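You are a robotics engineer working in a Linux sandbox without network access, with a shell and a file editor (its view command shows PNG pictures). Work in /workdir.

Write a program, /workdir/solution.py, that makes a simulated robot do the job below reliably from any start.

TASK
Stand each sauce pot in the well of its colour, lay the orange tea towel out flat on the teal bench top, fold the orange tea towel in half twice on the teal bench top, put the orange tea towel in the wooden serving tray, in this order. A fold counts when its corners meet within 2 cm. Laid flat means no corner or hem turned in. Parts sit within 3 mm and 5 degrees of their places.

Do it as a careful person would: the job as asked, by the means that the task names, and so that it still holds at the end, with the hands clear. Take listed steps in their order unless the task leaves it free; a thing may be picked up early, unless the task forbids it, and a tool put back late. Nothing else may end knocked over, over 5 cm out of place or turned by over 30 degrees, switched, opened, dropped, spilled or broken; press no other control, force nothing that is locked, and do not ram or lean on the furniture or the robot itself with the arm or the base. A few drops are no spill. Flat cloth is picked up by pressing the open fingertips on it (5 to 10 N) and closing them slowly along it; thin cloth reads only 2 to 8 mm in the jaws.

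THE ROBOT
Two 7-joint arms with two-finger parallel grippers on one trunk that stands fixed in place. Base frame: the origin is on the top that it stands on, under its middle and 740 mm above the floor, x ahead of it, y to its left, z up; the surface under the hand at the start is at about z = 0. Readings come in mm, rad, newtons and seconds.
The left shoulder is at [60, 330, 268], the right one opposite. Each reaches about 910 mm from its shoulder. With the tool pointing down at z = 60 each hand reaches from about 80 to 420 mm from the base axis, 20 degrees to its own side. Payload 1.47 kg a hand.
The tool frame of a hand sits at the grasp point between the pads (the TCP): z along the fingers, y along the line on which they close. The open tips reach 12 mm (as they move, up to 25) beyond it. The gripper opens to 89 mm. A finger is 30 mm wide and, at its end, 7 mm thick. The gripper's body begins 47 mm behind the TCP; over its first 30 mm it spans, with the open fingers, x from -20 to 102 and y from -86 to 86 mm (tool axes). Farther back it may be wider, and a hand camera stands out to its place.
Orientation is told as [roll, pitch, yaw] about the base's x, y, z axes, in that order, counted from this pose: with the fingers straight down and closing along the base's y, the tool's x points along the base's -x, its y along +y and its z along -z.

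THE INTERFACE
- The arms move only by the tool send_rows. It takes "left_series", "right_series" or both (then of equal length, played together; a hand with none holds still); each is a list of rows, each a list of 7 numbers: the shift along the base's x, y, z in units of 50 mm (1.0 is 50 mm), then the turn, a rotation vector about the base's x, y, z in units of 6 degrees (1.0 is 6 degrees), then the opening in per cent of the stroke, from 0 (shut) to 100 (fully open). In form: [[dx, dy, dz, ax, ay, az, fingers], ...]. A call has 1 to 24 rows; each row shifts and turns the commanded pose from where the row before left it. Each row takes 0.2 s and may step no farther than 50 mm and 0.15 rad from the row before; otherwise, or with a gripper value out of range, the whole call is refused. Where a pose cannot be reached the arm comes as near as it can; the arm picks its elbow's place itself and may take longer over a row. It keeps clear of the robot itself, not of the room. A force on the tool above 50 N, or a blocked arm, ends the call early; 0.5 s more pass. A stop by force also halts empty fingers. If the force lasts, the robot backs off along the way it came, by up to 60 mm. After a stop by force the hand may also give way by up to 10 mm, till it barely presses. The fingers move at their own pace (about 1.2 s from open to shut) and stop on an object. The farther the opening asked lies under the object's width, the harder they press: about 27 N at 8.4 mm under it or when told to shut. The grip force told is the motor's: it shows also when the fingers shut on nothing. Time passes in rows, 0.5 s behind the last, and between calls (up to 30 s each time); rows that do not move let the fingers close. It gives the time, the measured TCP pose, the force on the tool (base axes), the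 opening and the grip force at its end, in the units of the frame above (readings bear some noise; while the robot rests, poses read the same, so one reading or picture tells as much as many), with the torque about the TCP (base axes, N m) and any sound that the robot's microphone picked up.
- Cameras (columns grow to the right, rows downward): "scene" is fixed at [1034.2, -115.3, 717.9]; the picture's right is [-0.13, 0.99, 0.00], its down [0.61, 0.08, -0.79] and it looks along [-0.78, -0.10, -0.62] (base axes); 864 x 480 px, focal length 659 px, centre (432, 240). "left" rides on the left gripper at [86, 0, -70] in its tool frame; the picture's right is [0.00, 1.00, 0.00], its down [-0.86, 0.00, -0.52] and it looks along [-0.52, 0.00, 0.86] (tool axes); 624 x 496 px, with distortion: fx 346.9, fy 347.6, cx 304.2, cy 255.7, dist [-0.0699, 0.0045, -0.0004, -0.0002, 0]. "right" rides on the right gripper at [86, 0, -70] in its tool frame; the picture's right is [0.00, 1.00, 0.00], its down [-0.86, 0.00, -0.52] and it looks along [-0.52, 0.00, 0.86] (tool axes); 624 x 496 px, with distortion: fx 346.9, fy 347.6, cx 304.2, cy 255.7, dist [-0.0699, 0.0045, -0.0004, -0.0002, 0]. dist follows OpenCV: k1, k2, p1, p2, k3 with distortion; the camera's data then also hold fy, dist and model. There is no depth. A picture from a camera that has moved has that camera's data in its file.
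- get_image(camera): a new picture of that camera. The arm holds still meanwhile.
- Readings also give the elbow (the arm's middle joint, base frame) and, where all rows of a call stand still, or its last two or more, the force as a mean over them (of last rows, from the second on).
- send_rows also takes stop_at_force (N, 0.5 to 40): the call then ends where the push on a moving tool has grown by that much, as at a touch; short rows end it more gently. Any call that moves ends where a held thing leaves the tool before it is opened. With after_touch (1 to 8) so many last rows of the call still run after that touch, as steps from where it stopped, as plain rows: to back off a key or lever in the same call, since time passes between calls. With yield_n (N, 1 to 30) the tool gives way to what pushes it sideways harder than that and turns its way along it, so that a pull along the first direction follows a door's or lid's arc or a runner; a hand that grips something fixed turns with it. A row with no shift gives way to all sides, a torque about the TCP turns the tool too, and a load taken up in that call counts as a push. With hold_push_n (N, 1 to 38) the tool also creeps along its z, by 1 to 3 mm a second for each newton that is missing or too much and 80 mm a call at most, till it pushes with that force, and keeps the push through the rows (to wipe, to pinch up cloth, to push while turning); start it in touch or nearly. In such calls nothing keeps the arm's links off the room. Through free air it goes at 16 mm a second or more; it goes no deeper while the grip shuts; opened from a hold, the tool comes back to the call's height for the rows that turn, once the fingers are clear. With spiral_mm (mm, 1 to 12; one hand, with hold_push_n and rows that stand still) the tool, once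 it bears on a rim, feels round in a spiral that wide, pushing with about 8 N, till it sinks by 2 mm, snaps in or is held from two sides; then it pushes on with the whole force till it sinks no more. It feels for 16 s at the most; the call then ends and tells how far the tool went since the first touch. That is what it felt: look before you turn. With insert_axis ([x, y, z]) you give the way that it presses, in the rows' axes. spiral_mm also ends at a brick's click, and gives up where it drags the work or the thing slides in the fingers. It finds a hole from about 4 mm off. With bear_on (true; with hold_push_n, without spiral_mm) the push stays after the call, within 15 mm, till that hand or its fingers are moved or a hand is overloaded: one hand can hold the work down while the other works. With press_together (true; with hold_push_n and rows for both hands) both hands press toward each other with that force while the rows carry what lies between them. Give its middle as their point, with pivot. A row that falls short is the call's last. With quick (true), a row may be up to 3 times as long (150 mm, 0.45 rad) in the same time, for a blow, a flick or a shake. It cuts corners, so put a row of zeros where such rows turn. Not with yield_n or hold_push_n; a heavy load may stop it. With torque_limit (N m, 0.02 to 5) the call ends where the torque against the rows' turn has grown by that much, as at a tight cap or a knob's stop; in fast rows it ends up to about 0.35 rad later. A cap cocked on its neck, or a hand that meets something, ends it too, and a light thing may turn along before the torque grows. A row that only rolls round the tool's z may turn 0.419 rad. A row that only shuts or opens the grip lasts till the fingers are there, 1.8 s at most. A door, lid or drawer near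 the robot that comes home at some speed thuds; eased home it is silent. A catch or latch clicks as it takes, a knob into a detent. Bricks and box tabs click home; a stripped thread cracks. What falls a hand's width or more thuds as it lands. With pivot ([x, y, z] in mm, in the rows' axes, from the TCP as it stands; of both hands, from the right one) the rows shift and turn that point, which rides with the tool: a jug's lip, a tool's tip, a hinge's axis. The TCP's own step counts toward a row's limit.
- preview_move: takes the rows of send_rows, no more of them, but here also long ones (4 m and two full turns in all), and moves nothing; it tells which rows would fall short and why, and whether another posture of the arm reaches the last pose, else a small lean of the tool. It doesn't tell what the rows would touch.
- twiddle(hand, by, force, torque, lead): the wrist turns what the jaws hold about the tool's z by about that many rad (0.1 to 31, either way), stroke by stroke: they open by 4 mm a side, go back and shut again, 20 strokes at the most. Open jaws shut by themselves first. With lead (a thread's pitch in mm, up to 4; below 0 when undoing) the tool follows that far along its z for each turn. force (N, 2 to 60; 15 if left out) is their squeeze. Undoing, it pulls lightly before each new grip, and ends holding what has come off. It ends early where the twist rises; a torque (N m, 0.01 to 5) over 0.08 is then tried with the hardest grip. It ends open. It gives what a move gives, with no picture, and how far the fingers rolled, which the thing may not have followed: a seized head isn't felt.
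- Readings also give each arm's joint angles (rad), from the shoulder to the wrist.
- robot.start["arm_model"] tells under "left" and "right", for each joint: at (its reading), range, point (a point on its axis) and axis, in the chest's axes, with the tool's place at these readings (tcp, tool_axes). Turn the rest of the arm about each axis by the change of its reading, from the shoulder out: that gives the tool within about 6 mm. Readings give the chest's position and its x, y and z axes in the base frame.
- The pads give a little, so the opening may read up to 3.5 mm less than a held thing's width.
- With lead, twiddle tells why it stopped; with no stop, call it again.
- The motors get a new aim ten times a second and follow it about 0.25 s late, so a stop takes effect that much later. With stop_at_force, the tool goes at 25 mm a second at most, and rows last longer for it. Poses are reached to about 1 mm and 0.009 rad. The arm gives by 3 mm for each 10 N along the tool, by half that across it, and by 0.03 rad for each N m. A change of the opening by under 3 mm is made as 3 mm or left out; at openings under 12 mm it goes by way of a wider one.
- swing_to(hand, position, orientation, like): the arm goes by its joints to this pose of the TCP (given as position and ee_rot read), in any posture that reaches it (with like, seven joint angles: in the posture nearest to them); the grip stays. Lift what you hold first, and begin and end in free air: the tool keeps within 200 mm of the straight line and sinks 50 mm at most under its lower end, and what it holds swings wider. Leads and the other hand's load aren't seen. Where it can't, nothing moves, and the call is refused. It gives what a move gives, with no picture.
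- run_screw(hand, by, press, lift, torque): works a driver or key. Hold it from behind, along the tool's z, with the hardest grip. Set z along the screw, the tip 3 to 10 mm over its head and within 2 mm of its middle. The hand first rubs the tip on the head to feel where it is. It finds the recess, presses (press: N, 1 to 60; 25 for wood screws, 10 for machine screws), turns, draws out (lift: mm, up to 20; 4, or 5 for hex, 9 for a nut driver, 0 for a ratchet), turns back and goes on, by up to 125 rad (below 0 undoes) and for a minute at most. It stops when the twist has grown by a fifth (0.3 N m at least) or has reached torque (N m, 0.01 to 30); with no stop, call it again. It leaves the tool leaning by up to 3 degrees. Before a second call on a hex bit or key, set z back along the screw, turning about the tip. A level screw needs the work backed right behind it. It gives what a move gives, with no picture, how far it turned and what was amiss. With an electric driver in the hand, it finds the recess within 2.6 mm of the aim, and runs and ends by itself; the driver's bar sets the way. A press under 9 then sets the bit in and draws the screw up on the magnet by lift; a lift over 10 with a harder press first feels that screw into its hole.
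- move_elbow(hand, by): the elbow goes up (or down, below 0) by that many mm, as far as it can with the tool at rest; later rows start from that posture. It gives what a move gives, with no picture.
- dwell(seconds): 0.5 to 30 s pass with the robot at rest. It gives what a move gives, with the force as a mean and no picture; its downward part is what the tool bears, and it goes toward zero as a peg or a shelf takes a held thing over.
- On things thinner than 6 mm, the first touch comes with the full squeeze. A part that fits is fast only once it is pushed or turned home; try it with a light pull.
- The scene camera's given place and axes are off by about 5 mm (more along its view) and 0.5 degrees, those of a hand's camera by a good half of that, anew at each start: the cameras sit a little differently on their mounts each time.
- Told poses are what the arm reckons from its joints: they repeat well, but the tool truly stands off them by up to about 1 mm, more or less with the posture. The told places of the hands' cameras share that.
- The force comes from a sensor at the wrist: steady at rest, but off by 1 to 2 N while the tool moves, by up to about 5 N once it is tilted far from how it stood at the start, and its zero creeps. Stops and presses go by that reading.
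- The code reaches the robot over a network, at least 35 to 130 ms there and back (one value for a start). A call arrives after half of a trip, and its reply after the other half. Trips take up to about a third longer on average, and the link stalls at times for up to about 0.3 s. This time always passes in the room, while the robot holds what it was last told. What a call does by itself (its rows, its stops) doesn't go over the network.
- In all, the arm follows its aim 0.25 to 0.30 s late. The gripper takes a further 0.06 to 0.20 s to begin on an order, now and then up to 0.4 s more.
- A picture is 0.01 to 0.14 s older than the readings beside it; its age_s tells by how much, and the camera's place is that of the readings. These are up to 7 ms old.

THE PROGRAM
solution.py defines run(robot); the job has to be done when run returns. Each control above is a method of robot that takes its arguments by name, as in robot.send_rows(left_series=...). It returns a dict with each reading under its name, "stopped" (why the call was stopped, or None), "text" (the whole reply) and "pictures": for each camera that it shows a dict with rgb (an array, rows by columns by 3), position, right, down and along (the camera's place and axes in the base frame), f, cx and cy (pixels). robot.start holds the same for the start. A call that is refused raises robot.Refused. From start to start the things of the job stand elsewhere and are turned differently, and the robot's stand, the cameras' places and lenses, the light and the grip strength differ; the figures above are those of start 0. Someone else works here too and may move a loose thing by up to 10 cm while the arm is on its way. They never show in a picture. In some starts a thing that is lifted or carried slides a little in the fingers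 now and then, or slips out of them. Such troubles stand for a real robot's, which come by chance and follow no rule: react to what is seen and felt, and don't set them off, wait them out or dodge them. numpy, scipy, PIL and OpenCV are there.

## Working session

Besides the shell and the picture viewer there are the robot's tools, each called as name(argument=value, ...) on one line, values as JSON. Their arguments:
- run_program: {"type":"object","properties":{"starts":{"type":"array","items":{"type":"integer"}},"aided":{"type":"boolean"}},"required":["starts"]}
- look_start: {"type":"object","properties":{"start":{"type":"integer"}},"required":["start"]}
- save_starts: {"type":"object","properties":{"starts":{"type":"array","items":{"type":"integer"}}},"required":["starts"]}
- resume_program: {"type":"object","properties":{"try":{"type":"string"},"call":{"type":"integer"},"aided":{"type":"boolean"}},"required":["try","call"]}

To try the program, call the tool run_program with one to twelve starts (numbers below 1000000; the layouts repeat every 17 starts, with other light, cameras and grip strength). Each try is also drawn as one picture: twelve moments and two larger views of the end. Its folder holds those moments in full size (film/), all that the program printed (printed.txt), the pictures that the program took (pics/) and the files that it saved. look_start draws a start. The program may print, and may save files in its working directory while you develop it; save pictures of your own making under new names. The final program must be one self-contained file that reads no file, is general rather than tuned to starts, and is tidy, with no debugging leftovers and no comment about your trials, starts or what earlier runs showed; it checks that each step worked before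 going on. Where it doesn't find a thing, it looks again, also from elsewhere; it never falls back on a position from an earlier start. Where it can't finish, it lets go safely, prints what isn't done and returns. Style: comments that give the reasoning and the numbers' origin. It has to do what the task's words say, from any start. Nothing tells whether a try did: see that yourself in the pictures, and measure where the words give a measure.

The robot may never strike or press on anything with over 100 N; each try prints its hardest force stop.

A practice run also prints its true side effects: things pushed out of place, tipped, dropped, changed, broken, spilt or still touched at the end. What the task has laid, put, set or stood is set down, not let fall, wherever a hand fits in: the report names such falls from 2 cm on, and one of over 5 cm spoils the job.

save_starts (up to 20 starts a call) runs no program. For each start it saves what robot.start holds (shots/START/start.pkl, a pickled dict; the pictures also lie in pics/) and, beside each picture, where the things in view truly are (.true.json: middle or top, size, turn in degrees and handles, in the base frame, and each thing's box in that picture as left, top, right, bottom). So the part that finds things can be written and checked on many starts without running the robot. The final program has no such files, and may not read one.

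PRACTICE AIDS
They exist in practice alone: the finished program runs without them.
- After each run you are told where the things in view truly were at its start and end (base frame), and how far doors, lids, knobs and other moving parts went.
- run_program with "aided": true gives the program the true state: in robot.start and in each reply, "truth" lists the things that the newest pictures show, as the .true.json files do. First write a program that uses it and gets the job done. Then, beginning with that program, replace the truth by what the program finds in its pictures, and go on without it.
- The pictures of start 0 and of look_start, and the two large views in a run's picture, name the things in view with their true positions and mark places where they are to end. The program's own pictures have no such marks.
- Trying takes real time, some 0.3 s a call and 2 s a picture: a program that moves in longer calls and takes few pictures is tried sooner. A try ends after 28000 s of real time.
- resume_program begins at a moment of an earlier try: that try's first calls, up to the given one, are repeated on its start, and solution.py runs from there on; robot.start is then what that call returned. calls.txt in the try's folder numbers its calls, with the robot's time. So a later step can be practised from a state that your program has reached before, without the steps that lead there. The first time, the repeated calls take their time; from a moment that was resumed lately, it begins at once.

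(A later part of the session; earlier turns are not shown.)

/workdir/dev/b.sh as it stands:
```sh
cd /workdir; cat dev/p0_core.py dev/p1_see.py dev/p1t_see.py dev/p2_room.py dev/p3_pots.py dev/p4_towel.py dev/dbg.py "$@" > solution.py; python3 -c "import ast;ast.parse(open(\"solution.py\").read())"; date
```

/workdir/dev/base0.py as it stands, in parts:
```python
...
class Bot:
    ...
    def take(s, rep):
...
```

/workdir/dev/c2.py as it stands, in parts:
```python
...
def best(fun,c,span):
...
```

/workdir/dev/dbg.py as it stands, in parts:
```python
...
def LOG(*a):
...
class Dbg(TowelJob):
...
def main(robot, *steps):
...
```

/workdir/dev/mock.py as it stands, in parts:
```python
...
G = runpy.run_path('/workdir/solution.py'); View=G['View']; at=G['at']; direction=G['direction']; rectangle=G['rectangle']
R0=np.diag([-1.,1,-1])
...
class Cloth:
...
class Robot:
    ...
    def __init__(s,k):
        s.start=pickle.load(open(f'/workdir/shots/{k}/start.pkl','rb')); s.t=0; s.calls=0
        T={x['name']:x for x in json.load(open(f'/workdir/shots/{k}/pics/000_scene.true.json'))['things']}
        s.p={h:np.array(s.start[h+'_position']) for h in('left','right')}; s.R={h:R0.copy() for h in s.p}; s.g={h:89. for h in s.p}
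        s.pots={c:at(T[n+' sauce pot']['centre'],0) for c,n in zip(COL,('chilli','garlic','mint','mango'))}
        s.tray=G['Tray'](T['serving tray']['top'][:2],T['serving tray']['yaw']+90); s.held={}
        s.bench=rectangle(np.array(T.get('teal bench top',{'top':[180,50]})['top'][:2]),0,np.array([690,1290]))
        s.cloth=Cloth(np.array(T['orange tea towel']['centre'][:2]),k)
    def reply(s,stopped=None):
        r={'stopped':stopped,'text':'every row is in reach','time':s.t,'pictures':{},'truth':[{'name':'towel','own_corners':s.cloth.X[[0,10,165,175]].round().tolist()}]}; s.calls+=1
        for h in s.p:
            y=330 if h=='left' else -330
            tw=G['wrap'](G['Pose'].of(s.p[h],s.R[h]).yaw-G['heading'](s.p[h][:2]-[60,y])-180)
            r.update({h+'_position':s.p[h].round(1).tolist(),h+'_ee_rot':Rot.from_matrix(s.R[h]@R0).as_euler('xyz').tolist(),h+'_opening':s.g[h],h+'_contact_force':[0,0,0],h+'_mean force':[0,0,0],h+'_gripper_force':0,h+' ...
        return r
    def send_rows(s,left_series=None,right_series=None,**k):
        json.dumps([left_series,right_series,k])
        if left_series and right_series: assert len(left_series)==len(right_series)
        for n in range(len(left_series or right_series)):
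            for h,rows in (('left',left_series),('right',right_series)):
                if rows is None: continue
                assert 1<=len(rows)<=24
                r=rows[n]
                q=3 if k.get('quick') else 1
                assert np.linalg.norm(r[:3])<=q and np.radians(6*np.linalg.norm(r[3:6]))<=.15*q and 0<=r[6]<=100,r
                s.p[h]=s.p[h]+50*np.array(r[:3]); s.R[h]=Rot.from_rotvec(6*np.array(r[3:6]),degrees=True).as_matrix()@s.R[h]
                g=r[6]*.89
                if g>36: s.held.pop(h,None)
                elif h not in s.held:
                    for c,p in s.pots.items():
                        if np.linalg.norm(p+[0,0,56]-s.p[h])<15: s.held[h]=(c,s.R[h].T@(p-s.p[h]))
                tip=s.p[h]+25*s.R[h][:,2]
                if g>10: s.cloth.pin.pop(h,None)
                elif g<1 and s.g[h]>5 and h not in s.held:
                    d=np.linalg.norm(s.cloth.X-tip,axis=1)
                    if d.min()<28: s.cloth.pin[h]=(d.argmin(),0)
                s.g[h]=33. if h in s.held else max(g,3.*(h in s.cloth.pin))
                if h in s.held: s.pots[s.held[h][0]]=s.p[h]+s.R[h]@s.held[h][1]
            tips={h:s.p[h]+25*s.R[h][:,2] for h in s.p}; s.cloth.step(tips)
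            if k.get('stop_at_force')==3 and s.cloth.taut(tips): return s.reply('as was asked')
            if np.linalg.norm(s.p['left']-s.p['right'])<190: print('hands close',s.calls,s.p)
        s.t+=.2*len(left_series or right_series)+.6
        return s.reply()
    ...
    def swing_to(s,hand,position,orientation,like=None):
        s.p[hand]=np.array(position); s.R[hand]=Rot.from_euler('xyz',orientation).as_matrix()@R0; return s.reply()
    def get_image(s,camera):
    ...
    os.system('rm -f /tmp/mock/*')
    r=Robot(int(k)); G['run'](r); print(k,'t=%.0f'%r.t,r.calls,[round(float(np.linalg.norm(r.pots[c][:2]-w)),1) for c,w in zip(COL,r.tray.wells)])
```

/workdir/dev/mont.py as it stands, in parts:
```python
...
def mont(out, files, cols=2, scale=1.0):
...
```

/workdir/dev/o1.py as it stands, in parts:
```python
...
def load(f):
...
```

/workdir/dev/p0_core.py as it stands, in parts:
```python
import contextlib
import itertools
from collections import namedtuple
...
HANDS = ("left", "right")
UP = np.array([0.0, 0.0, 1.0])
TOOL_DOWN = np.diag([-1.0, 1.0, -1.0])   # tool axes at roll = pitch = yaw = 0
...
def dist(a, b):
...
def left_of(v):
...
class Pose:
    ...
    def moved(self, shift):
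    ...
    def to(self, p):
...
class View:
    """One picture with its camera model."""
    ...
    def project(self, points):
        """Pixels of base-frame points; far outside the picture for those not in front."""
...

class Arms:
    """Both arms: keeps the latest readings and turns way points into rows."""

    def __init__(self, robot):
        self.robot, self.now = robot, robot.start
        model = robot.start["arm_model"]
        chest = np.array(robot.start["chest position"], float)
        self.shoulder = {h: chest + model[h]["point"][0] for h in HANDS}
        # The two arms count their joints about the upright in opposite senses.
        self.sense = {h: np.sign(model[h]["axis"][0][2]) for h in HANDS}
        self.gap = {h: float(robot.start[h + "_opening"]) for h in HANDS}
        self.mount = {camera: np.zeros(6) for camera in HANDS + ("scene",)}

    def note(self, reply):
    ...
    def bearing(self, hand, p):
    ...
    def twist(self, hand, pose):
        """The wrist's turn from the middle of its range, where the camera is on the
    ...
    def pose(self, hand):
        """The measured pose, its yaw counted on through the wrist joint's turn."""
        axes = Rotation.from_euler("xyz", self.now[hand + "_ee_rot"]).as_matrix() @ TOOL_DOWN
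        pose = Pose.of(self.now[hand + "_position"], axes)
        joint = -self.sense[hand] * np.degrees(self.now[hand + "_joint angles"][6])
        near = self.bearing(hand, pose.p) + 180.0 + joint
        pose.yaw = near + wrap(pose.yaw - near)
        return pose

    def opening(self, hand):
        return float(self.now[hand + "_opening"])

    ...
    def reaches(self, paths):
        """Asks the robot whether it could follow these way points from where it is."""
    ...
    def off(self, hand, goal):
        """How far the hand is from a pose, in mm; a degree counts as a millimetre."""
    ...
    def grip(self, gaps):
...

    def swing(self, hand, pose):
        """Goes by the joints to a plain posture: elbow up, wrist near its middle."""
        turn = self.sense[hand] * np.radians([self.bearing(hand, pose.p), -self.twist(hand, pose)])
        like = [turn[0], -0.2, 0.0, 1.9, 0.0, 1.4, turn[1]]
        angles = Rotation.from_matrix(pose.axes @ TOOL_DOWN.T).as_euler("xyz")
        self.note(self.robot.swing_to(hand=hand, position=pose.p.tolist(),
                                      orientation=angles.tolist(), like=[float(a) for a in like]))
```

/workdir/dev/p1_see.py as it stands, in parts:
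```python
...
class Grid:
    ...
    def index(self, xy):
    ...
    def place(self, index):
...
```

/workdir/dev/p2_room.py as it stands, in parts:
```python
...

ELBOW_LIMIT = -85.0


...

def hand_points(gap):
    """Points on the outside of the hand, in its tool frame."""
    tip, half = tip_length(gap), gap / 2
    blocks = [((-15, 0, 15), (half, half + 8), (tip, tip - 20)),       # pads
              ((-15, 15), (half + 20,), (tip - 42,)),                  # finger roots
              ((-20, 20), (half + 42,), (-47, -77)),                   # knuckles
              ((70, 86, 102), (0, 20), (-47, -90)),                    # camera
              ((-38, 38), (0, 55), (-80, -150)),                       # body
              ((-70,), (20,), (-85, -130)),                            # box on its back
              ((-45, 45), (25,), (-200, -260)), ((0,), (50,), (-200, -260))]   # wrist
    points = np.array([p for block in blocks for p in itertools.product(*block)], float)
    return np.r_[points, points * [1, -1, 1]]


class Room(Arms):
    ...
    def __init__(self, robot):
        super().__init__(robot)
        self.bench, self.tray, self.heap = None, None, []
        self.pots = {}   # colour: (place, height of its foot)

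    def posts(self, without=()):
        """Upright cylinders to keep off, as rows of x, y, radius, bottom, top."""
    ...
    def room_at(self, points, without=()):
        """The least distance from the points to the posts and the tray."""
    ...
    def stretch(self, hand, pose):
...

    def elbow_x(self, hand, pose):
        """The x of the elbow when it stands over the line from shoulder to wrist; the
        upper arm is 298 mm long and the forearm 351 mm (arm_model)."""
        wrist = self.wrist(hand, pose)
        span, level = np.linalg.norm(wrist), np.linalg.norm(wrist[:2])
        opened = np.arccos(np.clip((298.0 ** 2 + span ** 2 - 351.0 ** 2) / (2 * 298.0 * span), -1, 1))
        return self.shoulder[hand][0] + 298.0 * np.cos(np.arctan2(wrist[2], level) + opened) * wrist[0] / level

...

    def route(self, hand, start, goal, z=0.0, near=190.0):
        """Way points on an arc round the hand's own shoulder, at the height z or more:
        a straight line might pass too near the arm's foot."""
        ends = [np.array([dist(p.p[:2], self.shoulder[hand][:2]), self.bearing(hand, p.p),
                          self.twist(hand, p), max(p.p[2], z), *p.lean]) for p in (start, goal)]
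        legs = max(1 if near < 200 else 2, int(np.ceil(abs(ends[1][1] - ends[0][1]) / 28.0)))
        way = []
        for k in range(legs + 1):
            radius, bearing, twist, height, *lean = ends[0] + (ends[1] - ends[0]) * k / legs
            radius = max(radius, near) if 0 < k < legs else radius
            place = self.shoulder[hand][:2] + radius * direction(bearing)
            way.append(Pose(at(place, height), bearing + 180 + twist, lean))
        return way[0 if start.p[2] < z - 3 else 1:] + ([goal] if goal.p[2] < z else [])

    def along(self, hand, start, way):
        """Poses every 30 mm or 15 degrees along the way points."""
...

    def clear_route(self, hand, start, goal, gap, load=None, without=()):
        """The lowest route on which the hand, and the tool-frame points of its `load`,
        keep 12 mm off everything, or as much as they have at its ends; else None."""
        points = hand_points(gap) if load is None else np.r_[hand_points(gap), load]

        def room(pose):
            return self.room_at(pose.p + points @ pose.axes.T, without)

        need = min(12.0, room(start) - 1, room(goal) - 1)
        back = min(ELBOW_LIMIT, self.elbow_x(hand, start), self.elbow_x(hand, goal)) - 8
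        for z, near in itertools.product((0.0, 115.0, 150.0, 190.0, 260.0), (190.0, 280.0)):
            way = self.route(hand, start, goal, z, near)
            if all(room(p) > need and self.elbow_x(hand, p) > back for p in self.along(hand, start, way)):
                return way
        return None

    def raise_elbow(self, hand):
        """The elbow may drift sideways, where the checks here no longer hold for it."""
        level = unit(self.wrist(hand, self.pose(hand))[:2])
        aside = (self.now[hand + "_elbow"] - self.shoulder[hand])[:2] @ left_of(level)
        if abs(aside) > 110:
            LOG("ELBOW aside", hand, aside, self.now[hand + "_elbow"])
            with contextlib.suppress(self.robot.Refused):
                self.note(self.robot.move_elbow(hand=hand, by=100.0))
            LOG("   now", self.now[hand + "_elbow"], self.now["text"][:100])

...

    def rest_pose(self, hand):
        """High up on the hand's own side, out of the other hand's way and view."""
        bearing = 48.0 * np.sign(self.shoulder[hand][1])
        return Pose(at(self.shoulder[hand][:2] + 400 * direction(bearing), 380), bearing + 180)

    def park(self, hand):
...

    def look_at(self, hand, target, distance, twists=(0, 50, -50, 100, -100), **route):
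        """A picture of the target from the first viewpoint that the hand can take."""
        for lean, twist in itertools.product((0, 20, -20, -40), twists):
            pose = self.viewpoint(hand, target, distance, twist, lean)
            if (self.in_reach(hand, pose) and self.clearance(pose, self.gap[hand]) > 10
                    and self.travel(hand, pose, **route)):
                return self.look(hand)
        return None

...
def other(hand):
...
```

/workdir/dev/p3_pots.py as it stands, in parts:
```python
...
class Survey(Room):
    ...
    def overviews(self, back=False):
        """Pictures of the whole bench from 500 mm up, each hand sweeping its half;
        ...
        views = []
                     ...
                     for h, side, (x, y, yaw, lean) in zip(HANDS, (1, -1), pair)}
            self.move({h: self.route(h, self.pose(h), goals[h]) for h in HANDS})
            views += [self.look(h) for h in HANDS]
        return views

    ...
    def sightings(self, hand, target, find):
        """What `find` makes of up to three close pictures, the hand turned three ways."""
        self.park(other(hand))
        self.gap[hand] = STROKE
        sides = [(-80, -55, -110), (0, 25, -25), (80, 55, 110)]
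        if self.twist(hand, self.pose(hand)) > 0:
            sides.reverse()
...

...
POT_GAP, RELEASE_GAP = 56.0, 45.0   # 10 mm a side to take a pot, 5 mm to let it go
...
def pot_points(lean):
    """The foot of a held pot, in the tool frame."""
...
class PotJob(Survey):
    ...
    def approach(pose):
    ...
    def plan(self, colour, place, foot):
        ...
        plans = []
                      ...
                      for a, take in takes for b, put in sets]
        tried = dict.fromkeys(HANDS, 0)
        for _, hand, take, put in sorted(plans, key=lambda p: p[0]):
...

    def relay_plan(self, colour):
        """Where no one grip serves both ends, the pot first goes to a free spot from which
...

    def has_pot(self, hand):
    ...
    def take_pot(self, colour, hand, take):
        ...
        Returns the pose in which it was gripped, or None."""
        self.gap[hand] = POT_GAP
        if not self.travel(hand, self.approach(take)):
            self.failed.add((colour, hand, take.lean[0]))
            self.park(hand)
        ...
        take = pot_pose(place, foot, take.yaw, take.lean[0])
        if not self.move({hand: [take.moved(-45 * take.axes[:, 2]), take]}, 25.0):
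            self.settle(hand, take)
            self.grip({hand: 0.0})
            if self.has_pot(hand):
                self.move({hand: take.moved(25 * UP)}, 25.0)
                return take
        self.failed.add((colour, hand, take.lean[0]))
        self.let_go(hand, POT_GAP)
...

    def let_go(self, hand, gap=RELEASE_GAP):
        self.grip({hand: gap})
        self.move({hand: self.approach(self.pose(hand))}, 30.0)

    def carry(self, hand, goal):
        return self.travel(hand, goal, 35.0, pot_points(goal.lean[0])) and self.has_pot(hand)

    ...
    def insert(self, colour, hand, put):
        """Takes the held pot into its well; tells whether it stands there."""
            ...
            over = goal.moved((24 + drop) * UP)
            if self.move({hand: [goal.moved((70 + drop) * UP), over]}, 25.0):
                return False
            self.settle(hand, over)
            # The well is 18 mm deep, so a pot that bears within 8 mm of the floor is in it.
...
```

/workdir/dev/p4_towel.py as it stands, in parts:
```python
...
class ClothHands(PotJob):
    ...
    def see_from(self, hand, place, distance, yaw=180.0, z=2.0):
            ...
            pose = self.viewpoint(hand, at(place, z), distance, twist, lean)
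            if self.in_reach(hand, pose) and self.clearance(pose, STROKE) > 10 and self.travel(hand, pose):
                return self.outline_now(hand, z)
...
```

```bash
cd /workdir; cat dev/p1_see.py | sed -n 1,110p
```

```text
# ------------------------------------------------- finding the rigid things

# Sizes in mm, measured in the hand cameras' pictures.
POT_RADIUS, POT_HEIGHT = 17.3, 60.0
COLOURS = ("red", "white", "green", "yellow")
RIM_RADIUS, RIM_Z, WELL_PITCH = 21.0, 24.0, 48.0   # middle of the 4 mm wide rim
FLOOR_Z, WALL_Z = 6.0, 32.0                        # the tray's floor and wall top
BOX = np.array([194.0, 240.0])                     # the tray without the wells' shelf
ROW_OFFSET, SHELF_END = 156.0, 182.0               # wells and shelf, from the box's middle


class Grid:
    """Square cells on the bench; the rows run along x, the columns along y."""

    def __init__(self, low, high, cell):
        self.low, self.cell = np.array(low, float), cell
        self.xy = np.stack(np.meshgrid(*(np.arange(a, b, cell) for a, b in zip(low, high)),
                                       indexing="ij"), axis=-1)

    def index(self, xy):
        return (np.asarray(xy, float) - self.low) / self.cell

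    def place(self, index):
        return self.low + np.asarray(index, float) * self.cell

    def share(self, views, material, z):
        """For each cell, the share of the views seeing it that show the material."""
        shown, seen = 0.0, 0.3
        for view in views:
            shown = shown + view.sample(view.mask[material], at(self.xy, z))
            clear = view.mask[material] | ~(view.mask["dark"] | view.mask["white"])
            seen = seen + view.sample(clear, at(self.xy, z))
        return shown / seen


def outline(mask):
    """The outer contour of the mask's largest patch, as (column, row) points."""
    contours = cv2.findContours(mask.astype(np.uint8), cv2.RETR_EXTERNAL, cv2.CHAIN_APPROX_NONE)[0]
    return max(contours, key=cv2.contourArea)[:, 0] if contours else np.zeros((0, 2), np.int32)


def depth_in(polygon, points):
    """How far the points lie inside a convex, anticlockwise polygon; below 0 outside."""
    edges = np.roll(polygon, -1, axis=0) - polygon
    inward = left_of(edges / np.linalg.norm(edges, axis=1, keepdims=True))
    return (np.asarray(points)[..., :2] @ inward.T - (polygon * inward).sum(axis=1)).min(axis=-1)


def rectangle(middle, yaw, size):
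    signs = np.array([[-1, -1], [1, -1], [1, 1], [-1, 1]]) / 2
    return middle + signs * size @ direction([yaw, yaw + 90])


def find_bench(views):
    """The outline, anticlockwise, of as much of the bench top as the views show."""
    grid = Grid((-400, -1100), (800, 1100), 4.0)
    teal = ndimage.binary_closing(grid.share(views, "teal", 0.0) > 0.45, iterations=2)
    points = outline(ndimage.binary_opening(teal, iterations=3))
    if len(points) < 200:
        return None
    hull = cv2.convexHull(grid.place(points[:, ::-1]).astype(np.float32))
    return cv2.approxPolyDP(hull, 4.0, True)[:, 0].astype(float)


class Tray:
    """The middle of the tray's box and the direction from there to the row of wells."""

    def __init__(self, middle, yaw):
        self.middle, self.yaw = np.array(middle, float), float(yaw)

    @property
    def wells(self):
        along = WELL_PITCH * (np.arange(4)[:, None] - 1.5) * direction(self.yaw - 90)
        return self.middle + ROW_OFFSET * direction(self.yaw) + along

    @property
    def footprint(self):
        middle = self.middle + (SHELF_END - BOX[1] / 2) / 2 * direction(self.yaw)
        return rectangle(middle, self.yaw, np.array([SHELF_END + BOX[1] / 2, BOX[0]]))

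    def pattern(self, xy):
        """Weights for the points: wood on the box but not around it, colour on the wells."""
        local = (xy - self.middle) @ direction([self.yaw, self.yaw + 90]).T
        beyond = (np.abs(local) - BOX[::-1] / 2 + 2).max(axis=-1)
        wells = np.linalg.norm(xy[..., None, :] - self.wells, axis=-1).min(axis=-1) < RIM_RADIUS + 2
        inside = (beyond < 0) & (beyond > -22)
        around = (beyond > 0) & (beyond < 22) & (local[..., 0] < BOX[1] / 2)
        return inside / inside.sum() - around / around.sum(), wells / wells.sum()


def find_tray(views, bench):
    """Matches the tray's pattern over the whole bench, first coarsely in its turn."""
    grid = Grid(bench.min(axis=0), bench.max(axis=0), 3.0)
    wood = grid.share(views, "wood", WALL_Z / 2)
    tint = sum(grid.share(views, colour, RIM_Z) for colour in ("red", "green", "yellow"))
    patch = Grid((-210, -210), (211, 211), grid.cell).xy

    def match(yaw):
        weights = Tray((0, 0), yaw).pattern(patch)
        score = sum(signal.correlate(image, w, "same", "fft") for image, w in zip((wood, tint), weights))
        return score.max(), yaw, np.unravel_index(score.argmax(), score.shape)

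    coarse = max(map(match, np.arange(0.0, 360.0, 8.0)))[1]
    score, yaw, index = max(map(match, coarse + np.arange(-5.0, 5.5, 1.0)))
    return Tray(grid.place(index), yaw) if score > 0.55 else None


def rim_score(view, places):
```

```bash
cd /workdir; cat > /tmp/sc.py <<'E'
import sys,pickle,glob; sys.path.insert(0,'/workdir/dev')
from o1 import *
ims=[]
for k in range(17):
    s=pickle.load(open(f'shots/{k}/start.pkl','rb')); v=View(s['pictures']['scene'])
    P=np.array([[150,-650,0],[520,-650,0],[520,250,0],[150,250,0.]])
    print(k,v.origin.round(),round(v.K[0,0]),v.project(P).round().astype(int).tolist())
    if k in(0,1,5,7,12,13):
        im=v.rgb[:,:,::-1].copy(); cv2.polylines(im,[v.project(P).astype(np.int32)],True,(0,0,255),1); ims.append(cv2.resize(im,None,fx=.75,fy=.75,interpolation=cv2.INTER_AREA))
mont('v/a.png',ims,2)
E
python3 /tmp/sc.py
```

```text
0 [1034. -115.  718.] 659 [[199, 230], [90, 394], [781, 468], [717, 272]]
1 [ 914. -195.  719.] 621 [[-101, 405], [-173, 703], [604, 384], [481, 233]]
2 [1273.  140.  926.] 659 [[180, 219], [90, 333], [567, 397], [569, 261]]
3 [1062. -310.  888.] 591 [[184, 306], [155, 476], [681, 385], [599, 251]]
4 [ 758. -646.  944.] 659 [[234, 361], [335, 577], [799, 284], [652, 158]]
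5 [1834.  297. 1594.] 659 [[222, 246], [182, 323], [463, 347], [470, 265]]
6 [ 643. -550.  918.] 529 [[175, 456], [317, 646], [644, 259], [508, 176]]
7 [1048. -481. 1138.] 659 [[219, 307], [244, 472], [690, 333], [603, 208]]
8 [356. 809. 665.] 476 [[401, 110], [285, 120], [272, 347], [479, 313]]
9 [ 866. -156.  883.] 599 [[-49, 393], [-53, 644], [558, 354], [454, 207]]
10 [959. 311. 735.] 582 [[191, 181], [51, 282], [521, 464], [581, 291]]
11 [ 963. -163.  672.] 659 [[-189, 440], [-322, 771], [583, 420], [457, 265]]
12 [ -71. -408.  901.] 552 [[685, 683], [840, 492], [462, 150], [320, 231]]
13 [1067. -452.  734.] 659 [[227, 280], [206, 464], [839, 372], [711, 228]]
14 [ 829. -656.  892.] 654 [[224, 381], [313, 600], [796, 319], [647, 198]]
15 [1136. 1218. 1044.] 659 [[315, 149], [214, 182], [376, 332], [492, 271]]
16 [ 603. -743.  920.] 616 [[191, 517], [411, 673], [634, 221], [476, 163]]
```

View /workdir/v/a.png

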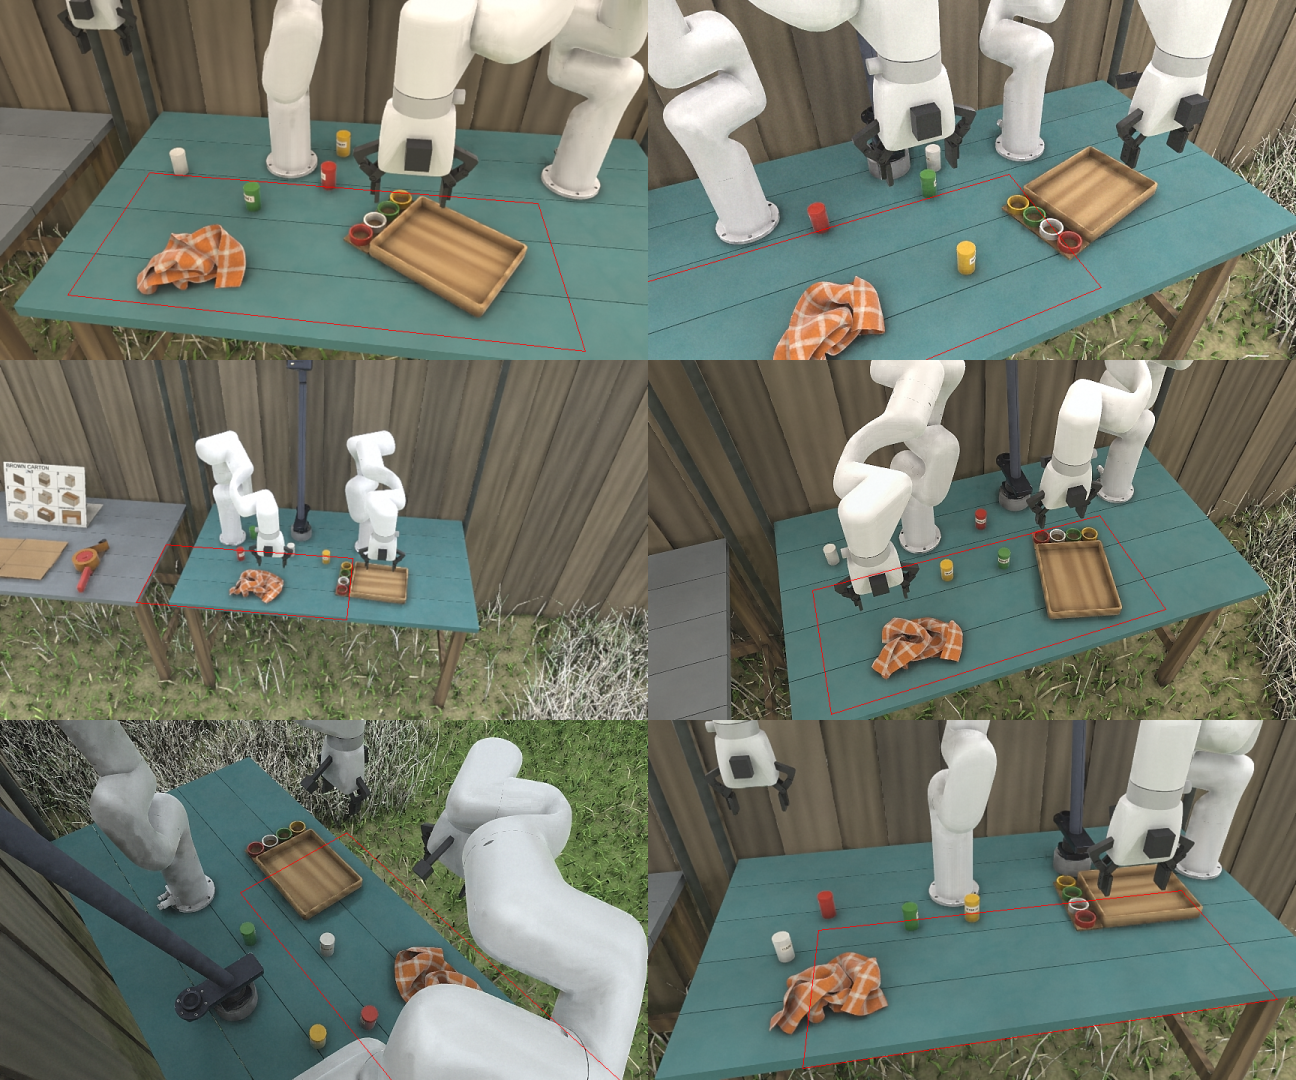

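```bash
cd /workdir; for r in runs/014*; do echo $r; grep -E "^(plan|relay|   short|   STOP|   OFF)" $r/log.txt | sed -n 1,14p | cut -c1-130; done
```

```text
runs/014_start0
plan green right [242,-386,56] 163 15 [228,-88,62] 235 63.6
plan yellow right [9,-205,56] 273 15 [186,-60,62] 295 83.9
plan white right [133,-591,56] 106 0 [266,-115,62] 176 105
   STOP 78 stopped in row 23 (right hand): the arm was blocked (forearm on something outside); the commanded pose is now 
plan white right [133,-589,56] 106 -15 [264,-116,62] 186 113
   STOP 83 stopped in row 6 (right hand): the arm was blocked (forearm on something outside); the commanded pose is now t
plan white right [134,-594,56] 106 15 [269,-116,62] 176 119
plan red right [147,-228,56] 230 15 [313,-143,62] 177 141
   OFF 252 left [367,-369,66] [367,-372,73] 88.5 [-14.5,-6.8]
   STOP 277 stopped in row 10 (right hand): the arm was blocked (upper arm on something outside); the commanded pose is no
   OFF 310 left [218,-248,42] [204,-248,29] 90 [0.0,0.0]
   OFF 313 left [219,-248,74] [219,-248,123] 89.9 [0.11,0.17]
   OFF 313 right [204,-643,87] [204,-643,125] 89.8 [0.11,0.0]
runs/014_start11
   STOP 18 stopped in row 6 (left hand): the arm was blocked (forearm on something outside); the commanded pose is now th
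   STOP 20 stopped in row 2 (left hand): the arm was blocked (forearm on something outside); the commanded pose is now th
   STOP 22 stopped in row 2 (left hand): the arm was blocked (forearm on something outside); the commanded pose is now th
   STOP 27 stopped in row 7 (left hand): the arm was blocked (forearm on something outside); the commanded pose is now th
plan red left [218,-25,56] 124 15 [128,440,62] 238 68.8
   STOP 62 stopped in row 6 (left hand): the arm was blocked (forearm on something outside); the commanded pose is now th
   STOP 64 stopped in row 3 (left hand): the arm was blocked (forearm on something outside); the commanded pose is now th
plan white left [147,-1,56] 115 15 [130,488,62] 246 94.5
   STOP 81 stopped in row 4 (left hand): it sank and bears again, or is held from two sides; the commanded pose is now th
plan green left [146,158,56] 117 15 [133,540,62] 251 122
plan yellow left [261,296,56] 170 15 [137,588,62] 253 147
   STOP 121 stopped in row 4 (left hand): the arm was blocked (forearm on something outside); the commanded pose is now th
   STOP 241 stopped (right hand): the arm was blocked (upper arm on something outside); the commanded pose is now the meas
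   STOP 257 stopped in row 6 (left hand): the arm was blocked (upper arm on something outside); the commanded pose is now 
runs/014_start12
plan red left [201,-222,56] 114 15 [279,349,62] 185 58.6
plan white left [241,-27,56] 117 0 [323,348,62] 184 82.7
plan green left [106,114,56] 102 0 [371,348,62] 183 105
   short 93 ((left [419,347,137] 183 [0.0,0.0]))
   short 94 ((left [419,347,137] 163 [0.0,0.0]))
   short 95 ((left [419,347,137] 213 [0.0,0.0]))
   short 96 ((left [419,347,137] 183 [0.0,0.0]))
   short 97 ((left [397,346,134] 183 [-15.0,0.0]))
   short 98 ((left [419,347,137] 163 [0.0,0.0]))
   short 99 ((left [398,353,134] 163 [-15.0,0.0]))
   short 100 ((left [419,347,137] 213 [0.0,0.0]))
relay yellow right [90,-182,56] 259 15 [183,-134,56] 238 131
plan yellow left [182,-136,56] 105 0 [419,347,62] 183 153
   OFF 282 right [186,-358,32] [157,-358,32] 90.2 [4.1,19.6]
runs/014_start13
relay yellow right [179,-299,55] 194 30 [280,-147,55] 220 68.6
plan yellow left [276,-150,56] 114 0 [91.9,-47.9,62.0] 115 93.1
plan green right [184,-444,56] 137 15 [141,-46,62] 214 119
plan white right [239,-712,56] 115 0 [188,-49,62] 215 143
plan red right [107,-630,56] 98.9 0 [237,-50,62] 208 171
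   OFF 181 left [361,-309,67] [363,-311,74] 80.9 [-3.3,-2.26]
   OFF 240 left [224,-257,68] [182,-257,29] 90 [0.0,0.0]
   OFF 240 right [214,-658,59] [182,-657,29] 90 [0.0,0.0]
   OFF 278 left [340,-329,67] [340,-332,74] 88.2 [-7.3,-3.3]
   OFF 284 left [214,-258,58] [182,-257,29] 90 [0.0,0.0]
   OFF 284 right [198,-646,44] [182,-645,29] 90 [0.0,0.0]
runs/014_start15
plan red left [233,-379,56] 83.6 -15 [178,416,62] 85.2 54.8
plan white left [271,-185,56] 112 15 [227,431,62] 211 84.8
   STOP 70 stopped in row 22 (left hand): the arm was blocked (upper arm on something outside); the commanded pose is now
   STOP 71 stopped (left hand): the arm was blocked; the commanded pose is now the measured one
   STOP 73 stopped in row 2 (left hand): the arm was blocked (upper arm on something outside); the commanded pose is now 
relay green right [63,-209,55] 268 30 [199,-142,55] 234 120
plan green left [196,-146,56] 106 0 [271,444,62] 208 140
   STOP 112 stopped in row 24 (left hand): the arm was blocked (upper arm on something outside); the commanded pose is now
plan green left [193,-153,56] 105 15 [273,445,62] 208 196
plan yellow left [320,-11,56] 127 0 [315,459,62] 207 222
   STOP 286 stopped in row 6 (right hand): the arm was blocked (forearm on something outside); the commanded pose is now t
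runs/014_start2
plan yellow left [275,-86,56] 117 0 [383,33,62] 137 69.4
plan green left [37.0,-77.6,56.0] 86.8 0 [412,70,62] 194 91.8
plan white right [177,-242,56] 237 15 [446,108,62] 229 119
relay red right [12,-225,55] 246 30 [199,-168,55] 229 141
   OFF 98 right [14,-225,62] [12,-229,55] 246 [30.0,0.0]
   OFF 99 right [13,-225,62] [12,-229,55] 246 [30.0,0.0]
plan red right [196,-172,56] 229 0 [477,144,62] 229 161
   STOP 182 stopped in row 3 (right hand): the arm was blocked; the commanded pose is now the measured one
   STOP 198 stopped in row 5 (right hand): the arm was blocked (forearm on something outside); the commanded pose is now t
   STOP 259 stopped in row 13 (right hand): the arm was blocked; the commanded pose is now the measured one
   STOP 261 stopped in row 2 (right hand): the arm was blocked (forearm on something outside); the commanded pose is now t
   STOP 263 stopped in row 2 (right hand): the arm was blocked; the commanded pose is now the measured one
   STOP 271 stopped in row 13 (right hand): the arm was blocked; the commanded pose is now the measured one
   STOP 278 stopped in row 1 (right hand): the arm was blocked (forearm on something outside); the commanded pose is now t
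runs/014_start3
plan yellow right [198,-84,56] 241 0 [238,214,62] 252 60.1
plan green right [170,-236,56] 221 15 [287,220,62] 218 82.1
plan white left [191,-375,56] 210 15 [337,224,62] 159 110
   STOP 92 stopped in row 4 (left hand): it sank and bears again, or is held from two sides; the commanded pose is now th
plan red right [117,-607,56] 102 0 [385,231,62] 220 144
   STOP 99 stopped in row 7 (right hand): the arm was blocked (forearm on something outside); the commanded pose is now t
plan red right [116,-605,56] 102 -15 [383,229,62] 220 152
   STOP 105 stopped in row 8 (right hand): the arm was blocked; the commanded pose is now the measured one
   STOP 107 stopped in row 2 (right hand): the arm was blocked; the commanded pose is now the measured one
   STOP 108 stopped in row 2 (right hand): the arm was blocked (forearm on something outside); the commanded pose is now t
plan red right [117,-610,56] 102 15 [388,230,62] 170 160
   STOP 197 stopped in row 6 (right hand): the arm was blocked (forearm on something outside); the commanded pose is now t
   STOP 198 stopped in row 1 (right hand): the arm was blocked (forearm on something outside); the commanded pose is now t
   STOP 215 stopped in row 9 (right hand): the arm was blocked (forearm on something outside); the commanded pose is now t
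runs/014_start5
plan yellow right [181,139,56] 256 0 [217,240,62] 255 61
relay green right [51,-224,55] 265 30 [185,-164,55] 233 81.4
plan green right [182,-168,56] 233 0 [265,235,62] 210 96.4
plan white left [150,-29,56] 104 0 [314,231,62] 159 123
   short 106 ((left [362,228,137] 161 [0.0,0.0]))
   short 107 ((left [362,228,137] 161 [0.0,0.0]))
   short 108 ((left [362,228,137] 141 [0.0,0.0]))
   short 109 ((left [362,228,137] 161 [0.0,0.0]))
   short 110 ((left [362,228,137] 141 [0.0,0.0]))
   short 111 ((left [362,228,137] 201 [0.0,0.0]))
   short 112 ((left [362,228,137] 141 [0.0,0.0]))
   short 113 ((left [362,228,137] 201 [0.0,0.0]))
plan red right [209,-253,56] 207 15 [364,228,62] 182 148
   STOP 190 stopped in row 2 (right hand): the arm was blocked (forearm on something outside); the commanded pose is now t
```

```bash
cd /workdir; for r in runs/014*; do echo $r; grep -A1 -E "^   STOP.*outside" $r/log.txt | grep -vE "^--" | awk '/STOP/{printf "\n  %s %s", $2, ($0~/forearm/?"fore":"upper"); next} /ELBOW/{printf " %s %s",$3,$4}' | tr '\n' ';'; echo; done; sed -n 95,102p runs/014_start3/calls.txt; grep -hE "^   ELBOW" runs/014*/log.txt | awk '{print $4}' | tr -d '[]' | sort -t, -k1 -n | head -12 | tr '\n' ' '
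```

```text
runs/014_start0
;  78 fore;  83 fore;  277 upper right [-127,-434,475]
runs/014_start11
;  18 fore;  20 fore;  22 fore;  27 fore;  62 fore;  64 fore;  121 fore;  241 upper;  257 upper left [-122,437,478];  258 upper left [-113,449,479]
runs/014_start12
;  299 fore right [-184,-324,439]
runs/014_start13

runs/014_start15
;  70 upper left [-143,450,450];  73 upper left [-129,456,461];  112 upper left [-128,459,460];  286 fore
runs/014_start2
;  198 fore;  261 fore right [-101,-225,495];  278 fore;  280 fore;  283 fore;  287 fore;  288 fore
runs/014_start3
;  99 fore;  108 fore;  197 fore;  198 fore;  215 fore right [-105,-267,508];  219 fore
runs/014_start5
;  190 fore right [-144,-291,481];  261 fore right [-148,-327,481];  262 fore right [-136,-307,491];  279 upper left [-104,450,485];  280 upper left [-104,451,485]
95 140.0 s preview_move
96 143.9 s send_rows
97 144.0 s preview_move
98 144.1 s preview_move
99 147.7 s send_rows
100 148.9 s move_elbow
101 149.0 s preview_move
102 151.5 s send_rows
-184,-324,439 -169,-339,458 -153,-321,476 -153,-438,446 -153,-438,446 -152,-322,477 -151,-439,448 -148,-327,481 -145,-231,460 -144,-291,481 -143,446,453 -143,450,450 
```

```bash
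cd /workdir; python3 - <<'E'
import re
p='dev/p0_core.py'; s=open(p).read()
s=s.replace('''class Arms:
    """Both arms''','''class Chain:
    """One arm's joints, from arm_model. The robot follows rows with the least turn of
    its joints, so that the elbow drifts aside; the same rule here foretells where to."""

    def __init__(self, model, chest):
        self.points, self.axes = chest + model["point"], np.array(model["axis"])
        self.zero, self.range = np.array(model["at"]), np.array(model["range"])
        self.tcp, self.tool = chest + model["tcp"], np.array(model["tool_axes"]).T

    def state(self, joints):
        """A point on each joint's axis, these axes, the TCP and the tool's axes."""
        turn, shift, points, axes = np.eye(3), np.zeros(3), [], []
        for point, axis, angle in zip(self.points, self.axes, joints - self.zero):
            points.append(turn @ point + shift)
            axes.append(turn @ axis)
            step = cv2.Rodrigues(axis * angle)[0]
            turn, shift = turn @ step, shift + turn @ (point - step @ point)
        return np.array(points), np.array(axes), turn @ self.tcp + shift, turn @ self.tool

    def solve(self, joints, p, tool):
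        """The nearest joints for a tool pose close by, and the way in which they can
        turn without moving the tool. 300 mm count as much as a radian."""
        for _ in range(2):
            points, axes, tcp, now = self.state(joints)
            rates = np.c_[np.cross(axes, tcp - points) / 300, axes].T
            error = np.r_[(p - tcp) / 300, cv2.Rodrigues(tool @ now.T)[0][:, 0]]
            joints = joints + rates.T @ np.linalg.solve(rates @ rates.T + 1e-4 * np.eye(6), error)
        return joints, np.linalg.svd(rates)[2][6]

    def follow(self, joints, poses):
        track = [joints]
        for pose in poses:
            track.append(self.solve(track[-1], pose.p, pose.axes)[0])
        return np.array(track)

    def swivels(self, joints, stray):
        """Other postures with the same tool pose, as far as a swing by the joints takes
        the tool no more than `stray` mm off its place."""
        held = self.state(joints)[2:]
        for sign in (1, -1):
            there, free = self.solve(joints, *held)
            way = sign * free
            for _ in range(6):
                there, free = self.solve(there + 0.25 * way, *held)
                way = free * np.sign(free @ way)
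                if dist(self.state((joints + there) / 2)[2], held[0]) > stray:
                    break
                yield there


class Arms:
    """Both arms''')
s=s.replace('''        self.shoulder = {h: chest + model[h]["point"][0] for h in HANDS}
''','''        self.chain = {h: Chain(model[h], chest) for h in HANDS}
        self.shoulder = {h: self.chain[h].points[0] for h in HANDS}
''')
s=s.replace('''        joint = -self.sense[hand] * np.degrees(self.now[hand + "_joint angles"][6])''','''        joint = -self.sense[hand] * np.degrees(self.joints(hand)[6])''')
s=s.replace('''    def opening(self, hand):''','''    def joints(self, hand):
        return np.array(self.now[hand + "_joint angles"], float)

    def opening(self, hand):''')
s=s[:s.index('    def swing(self, hand, pose):')]+'''    def swing(self, hand, pose, like=None):
        """Goes by the joints, by default to a plain posture: elbow up, wrist near its
        middle. Tells whether the robot did so."""
        if like is None:
            turn = self.sense[hand] * np.radians([self.bearing(hand, pose.p), -self.twist(hand, pose)])
            like = [turn[0], -0.2, 0.0, 1.9, 0.0, 1.4, turn[1]]
        angles = Rotation.from_matrix(pose.axes @ TOOL_DOWN.T).as_euler("xyz")
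        try:
            reply = self.robot.swing_to(hand=hand, position=pose.p.tolist(),
                                        orientation=angles.tolist(), like=[float(a) for a in like])
        except self.robot.Refused:
            return False
        return not self.note(reply)["stopped"]
'''
s=s.replace("import contextlib\n","")
open(p,'w').write(s)

p='dev/p2_room.py'; s=open(p).read()
s=s.replace('''ELBOW_LIMIT = -85.0
''','''# The fence stands about 205 mm behind the origin. Poses are chosen so that an upright
# elbow stays before the first x; no move is made that takes it past the second.
REAR_PLANNED, REAR_NEVER = -135.0, -180.0
''')
s=s.replace('''def hand_points(gap):''','''def elbow_rear(x, sideways):
    """The rearmost x of the elbow's housing, which reaches 60 mm round the joint and
    120 mm along its axis; `sideways` is that axis' x."""
    return x - 60.0 - 60.0 * np.abs(sideways)


def hand_points(gap):''')
s=s.replace('''        self.pots = {}   # colour: (place, height of its foot)
''','''        self.pots = {}                                        # colour: (place, height of its foot)
        self.load = dict.fromkeys(HANDS, np.zeros((0, 3)))    # a held pot, in the tool frame
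''')
a=s.index('    def elbow_x('); b=s.index('    def route(')
s=s[:a]+'''    def rear(self, hand, pose):
        """How far back the elbow reaches when it stands over the line from shoulder to
        wrist; the upper arm is 298 mm long and the forearm 351 mm (arm_model)."""
        wrist = self.wrist(hand, pose)
        span, level = np.linalg.norm(wrist), np.linalg.norm(wrist[:2])
        opened = np.arccos(np.clip((298.0 ** 2 + span ** 2 - 351.0 ** 2) / (2 * 298.0 * span), -1, 1))
        out = 298.0 * np.cos(np.arctan2(wrist[2], level) + opened)
        return elbow_rear(self.shoulder[hand][0] + out * wrist[0] / level, wrist[1] / level)

    def in_reach(self, hand, pose):
        """The arm spans 100 to 645 mm; folded up, it pushes its elbow back toward the
        fence. The robot keeps a wrist 180 mm from the other arm's shoulder."""
        return (125 < self.stretch(hand, pose) < 628 and abs(self.twist(hand, pose)) < 155
                and self.rear(hand, pose) > REAR_PLANNED
                and dist((pose.p - 200 * pose.axes[:, 2])[:2], self.shoulder[other(hand)][:2]) > 190)

'''+s[b:]
s=s.replace("def clear_route(self, hand, start, goal, gap, load=None, without=()):","def clear_route(self, hand, start, goal, gap, load, without=()):")
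s=s.replace("points = hand_points(gap) if load is None else np.r_[hand_points(gap), load]","points = np.r_[hand_points(gap), load]")
s=s.replace("back = min(ELBOW_LIMIT, self.elbow_x(hand, start), self.elbow_x(hand, goal)) - 8","back = min(REAR_PLANNED, self.rear(hand, start), self.rear(hand, goal)) - 12")
s=s.replace("self.elbow_x(hand, p) > back","self.rear(hand, p) > back")
a=s.index('    def raise_elbow('); b=s.index('    def rest_pose(')
s=s[:a]+'''    def foresee(self, hand, joints, poses):
        """For the arm following the poses from these joints: how far back its elbow
        reaches at each, and a cost that is under 1.5 where the elbow stays upright, off
        the fence and every joint off its stop."""
        chain = self.chain[hand]
        track = chain.follow(joints, poses)
        points, axes = (np.array(part) for part in zip(*(chain.state(q)[:2] for q in track)))
        rear = elbow_rear(points[:, 3, 0], axes[:, 3, 0])
        elbow, wrist = (points[:, k, :2] - points[0, 0, :2] for k in (3, 5))
        aside = (elbow * left_of(wrist)).sum(axis=1) / np.linalg.norm(wrist, axis=1)
        spare = np.minimum(track - chain.range[:, 0], chain.range[:, 1] - track).min(axis=1)
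        cost = ((np.maximum(REAR_PLANNED - rear, 0) / 15) ** 2 + (aside / 100) ** 2
                + (track[:, 2] / 1.2) ** 2 + (np.maximum(0.15 - spare, 0) / 0.06) ** 2)
        return rear, float(cost.max())

    def prepare(self, hand, way):
        """Where the hand is in free air, swivels the elbow to the posture from which the
        arm follows the way best. Returns the cost that is left."""
        here = self.pose(hand)
        poses = self.along(hand, here, way)
        body = here.p + np.r_[hand_points(self.gap[hand]), self.load[hand]] @ here.axes.T
        room = min(self.room_at(body), body[:, 2].min(), 50.0)
        for _ in range(3):
            cost = self.foresee(hand, self.joints(hand), poses)[1]
            if cost < 1.5 or room < 20:
                break
            options = [(self.foresee(hand, q, poses)[1], q) for q in self.chain[hand].swivels(self.joints(hand), room / 2)]
            least, like = min(options, key=lambda o: o[0], default=(cost, None))
            if least > cost - 0.6 or not self.swing(hand, here, like):
                break
            LOG("   swivel", hand, cost, least, np.degrees(like - self.joints(hand))[:3])
            cost = least
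        return cost

    def move(self, paths, step=48.0, **options):
        for hand, path in paths.items():
            poses = self.along(hand, self.pose(hand), [path] if isinstance(path, Pose) else list(path))
            rear = self.foresee(hand, self.joints(hand), poses)[0]
            if rear.min() < min(REAR_NEVER, rear[0] - 3):
                LOG("   FENCE", hand, rear[0], rear.min(), poses[0].p, poses[-1].p)
                return "the elbow would meet the fence"
        return super().move(paths, step, **options)

    def travel(self, hand, goal, step=48.0, without=()):
        """Takes the hand to the goal if there is a way; tells whether it got there. A way
        that no one posture serves is taken leg by leg."""
        if self.off(hand, goal) < 2:
            return True
        way = self.clear_route(hand, self.pose(hand), goal, self.gap[hand], self.load[hand], without)
        if way is None:
            return False
        legs = [way] if self.prepare(hand, way) < 2.5 else [[pose] for pose in way]
        for leg in legs:
            if len(legs) > 1:
                self.prepare(hand, leg)
            if not self.reaches({hand: leg}) or self.move({hand: leg}, step):
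                return False
        return self.off(hand, goal) < 8

'''+s[b:]
s=s.replace('''    def look_at(self, hand, target, distance, twists=(0, 50, -50, 100, -100), **route):''','''    def look_at(self, hand, target, distance, twists=(0, 50, -50, 100, -100)):''').replace("self.travel(hand, pose, **route)","self.travel(hand, pose)")
open(p,'w').write(s)

p='dev/p3_pots.py'; s=open(p).read()
s=s.replace('''            self.move({h: self.route(h, self.pose(h), goals[h]) for h in HANDS})
''','''            ways = {h: self.route(h, self.pose(h), goals[h]) for h in HANDS}
            for hand in HANDS:
                self.prepare(hand, ways[hand])
            self.move(ways)
''')
a=s.index("        tried = dict.fromkeys(HANDS, 0)"); b=s.index("    def relay_plan(")
s=s[:a]+'''        for _, hand, take, put in sorted(plans, key=lambda p: p[0])[:40]:
            if (self.clear_route(hand, self.pose(hand), self.approach(take), POT_GAP, self.load[hand])
                    and self.clear_route(hand, take.moved(25 * UP), put.moved(30 * UP), 35,
                                         pot_points(take.lean[0]), (colour,))):
                return hand, take, put
        return None

'''+s[b:]
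s=s.replace('''        self.gap[hand] = POT_GAP
        if not self.travel(hand, self.approach(take)):
''','''        self.park(other(hand))
        self.gap[hand] = POT_GAP
        if not self.travel(hand, self.approach(take)):
''')
s=s.replace('''        if not self.move({hand: [take.moved(-45 * take.axes[:, 2]), take]}, 25.0):
''','''        way = [take.moved(-45 * take.axes[:, 2]), take]
        self.prepare(hand, way + [take.moved(75 * UP)])
        if self.reaches({hand: way}) and not self.move({hand: way}, 25.0):
''')
s=s.replace('''            if self.has_pot(hand):
                self.move({hand: take.moved(25 * UP)}, 25.0)
''','''            if self.has_pot(hand):
                self.load[hand] = pot_points(take.lean[0])
                self.move({hand: take.moved(25 * UP)}, 25.0)
''')
s=s.replace('''        self.grip({hand: gap})
        self.move({hand: self.approach''','''        self.grip({hand: gap})
        self.load[hand] = np.zeros((0, 3))
        self.move({hand: self.approach''')
s=s.replace("return self.travel(hand, goal, 35.0, pot_points(goal.lean[0])) and self.has_pot(hand)","return self.travel(hand, goal, 35.0) and self.has_pot(hand)")
s=s.replace('''            if self.move({hand: [goal.moved((70 + drop) * UP), over]}, 25.0):
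                return False
''','''            way = [goal.moved((70 + drop) * UP), over]
            self.prepare(hand, way + [goal, self.approach(goal)])
            if not self.reaches({hand: way + [goal]}) or self.move({hand: way}, 25.0):
                return False
''')
open(p,'w').write(s)

p='dev/mock.py'; s=open(p).read()
s=s.replace("        s.cloth=Cloth(","        s.ch={h:G['Chain'](s.start['arm_model'][h],np.array(s.start['chest position'])) for h in s.p}; s.q={h:np.array(s.start[h+'_joint angles']) for h in s.p}; s.rear=0; s.swings=0\n        s.cloth=Cloth(")
s=s.replace("""h+'_elbow':[60,y,560],h+'_joint angles':[0]*6+[np.radians(tw)*np.sign(y)]""","""h+'_elbow':s.ch[h].state(s.q[h])[0][3].tolist(),h+'_joint angles':s.q[h].tolist()""")
s=s.replace("                g=r[6]*.89\n","""                s.q[h]=s.ch[h].solve(s.q[h],s.p[h],s.R[h])[0]; P,A,t,_=s.ch[h].state(s.q[h]); s.rear=min(s.rear,G['elbow_rear'](P[3,0],A[3,0]))
                if np.linalg.norm(t-s.p[h])>8: print('ik',s.calls,h,s.p[h].round(),t.round())
                if (s.q[h]<s.ch[h].range[:,0]).any() or (s.q[h]>s.ch[h].range[:,1]).any(): print('limit',s.calls,h,np.degrees(s.q[h]).round())
                g=r[6]*.89
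""")
s=s.replace("s.R[hand]=Rot.from_euler('xyz',orientation).as_matrix()@R0; return s.reply()","""s.R[hand]=Rot.from_euler('xyz',orientation).as_matrix()@R0; q=np.array(like)
        for _ in range(6): q=s.ch[hand].solve(q,s.p[hand],s.R[hand])[0]
        s.q[hand]=q; s.t+=1.5; s.swings+=1; return s.reply()""")
s=s.replace("print(k,'t=%.0f'%r.t,r.calls,","print(k,'t=%.0f'%r.t,r.calls,'swings',r.swings,'rear %.0f'%r.rear,os.popen('grep -cE \"^(plan|relay)\" log.txt; grep -E \"GIVEUP|FENCE|no travel|no hover\" log.txt|head -4; tail -1 log.txt').read().replace('\\n','; '),")
open(p,'w').write(s)
E
cat > dev/e6.py <<'E'
def run(robot):
    main(robot, Dbg.survey, Dbg.stand_pots)
E
sh dev/b.sh dev/e6.py; time python3 dev/mock.py 0 11 2 2>&1 | tail -30
```

```text
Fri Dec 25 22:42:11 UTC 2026
0 t=134 139 swings 12 rear -151 5; done 134 23.7;  [1.9, 2.4, 0.8, 1.9]
GIVEUP not in their wells: red, white, green, yellow
11 t=302 296 swings 7 rear -160 24; GIVEUP not in their wells: red, white, green, yellow; done 302 84.4;  [300.4, 486.2, 376.9, 311.4]
2 t=131 120 swings 3 rear -131 5; done 131 106;  [2.5, 1.0, 0.9, 1.2]
real	1m43.707s
user	1m44.765s
sys	0m1.767s
```

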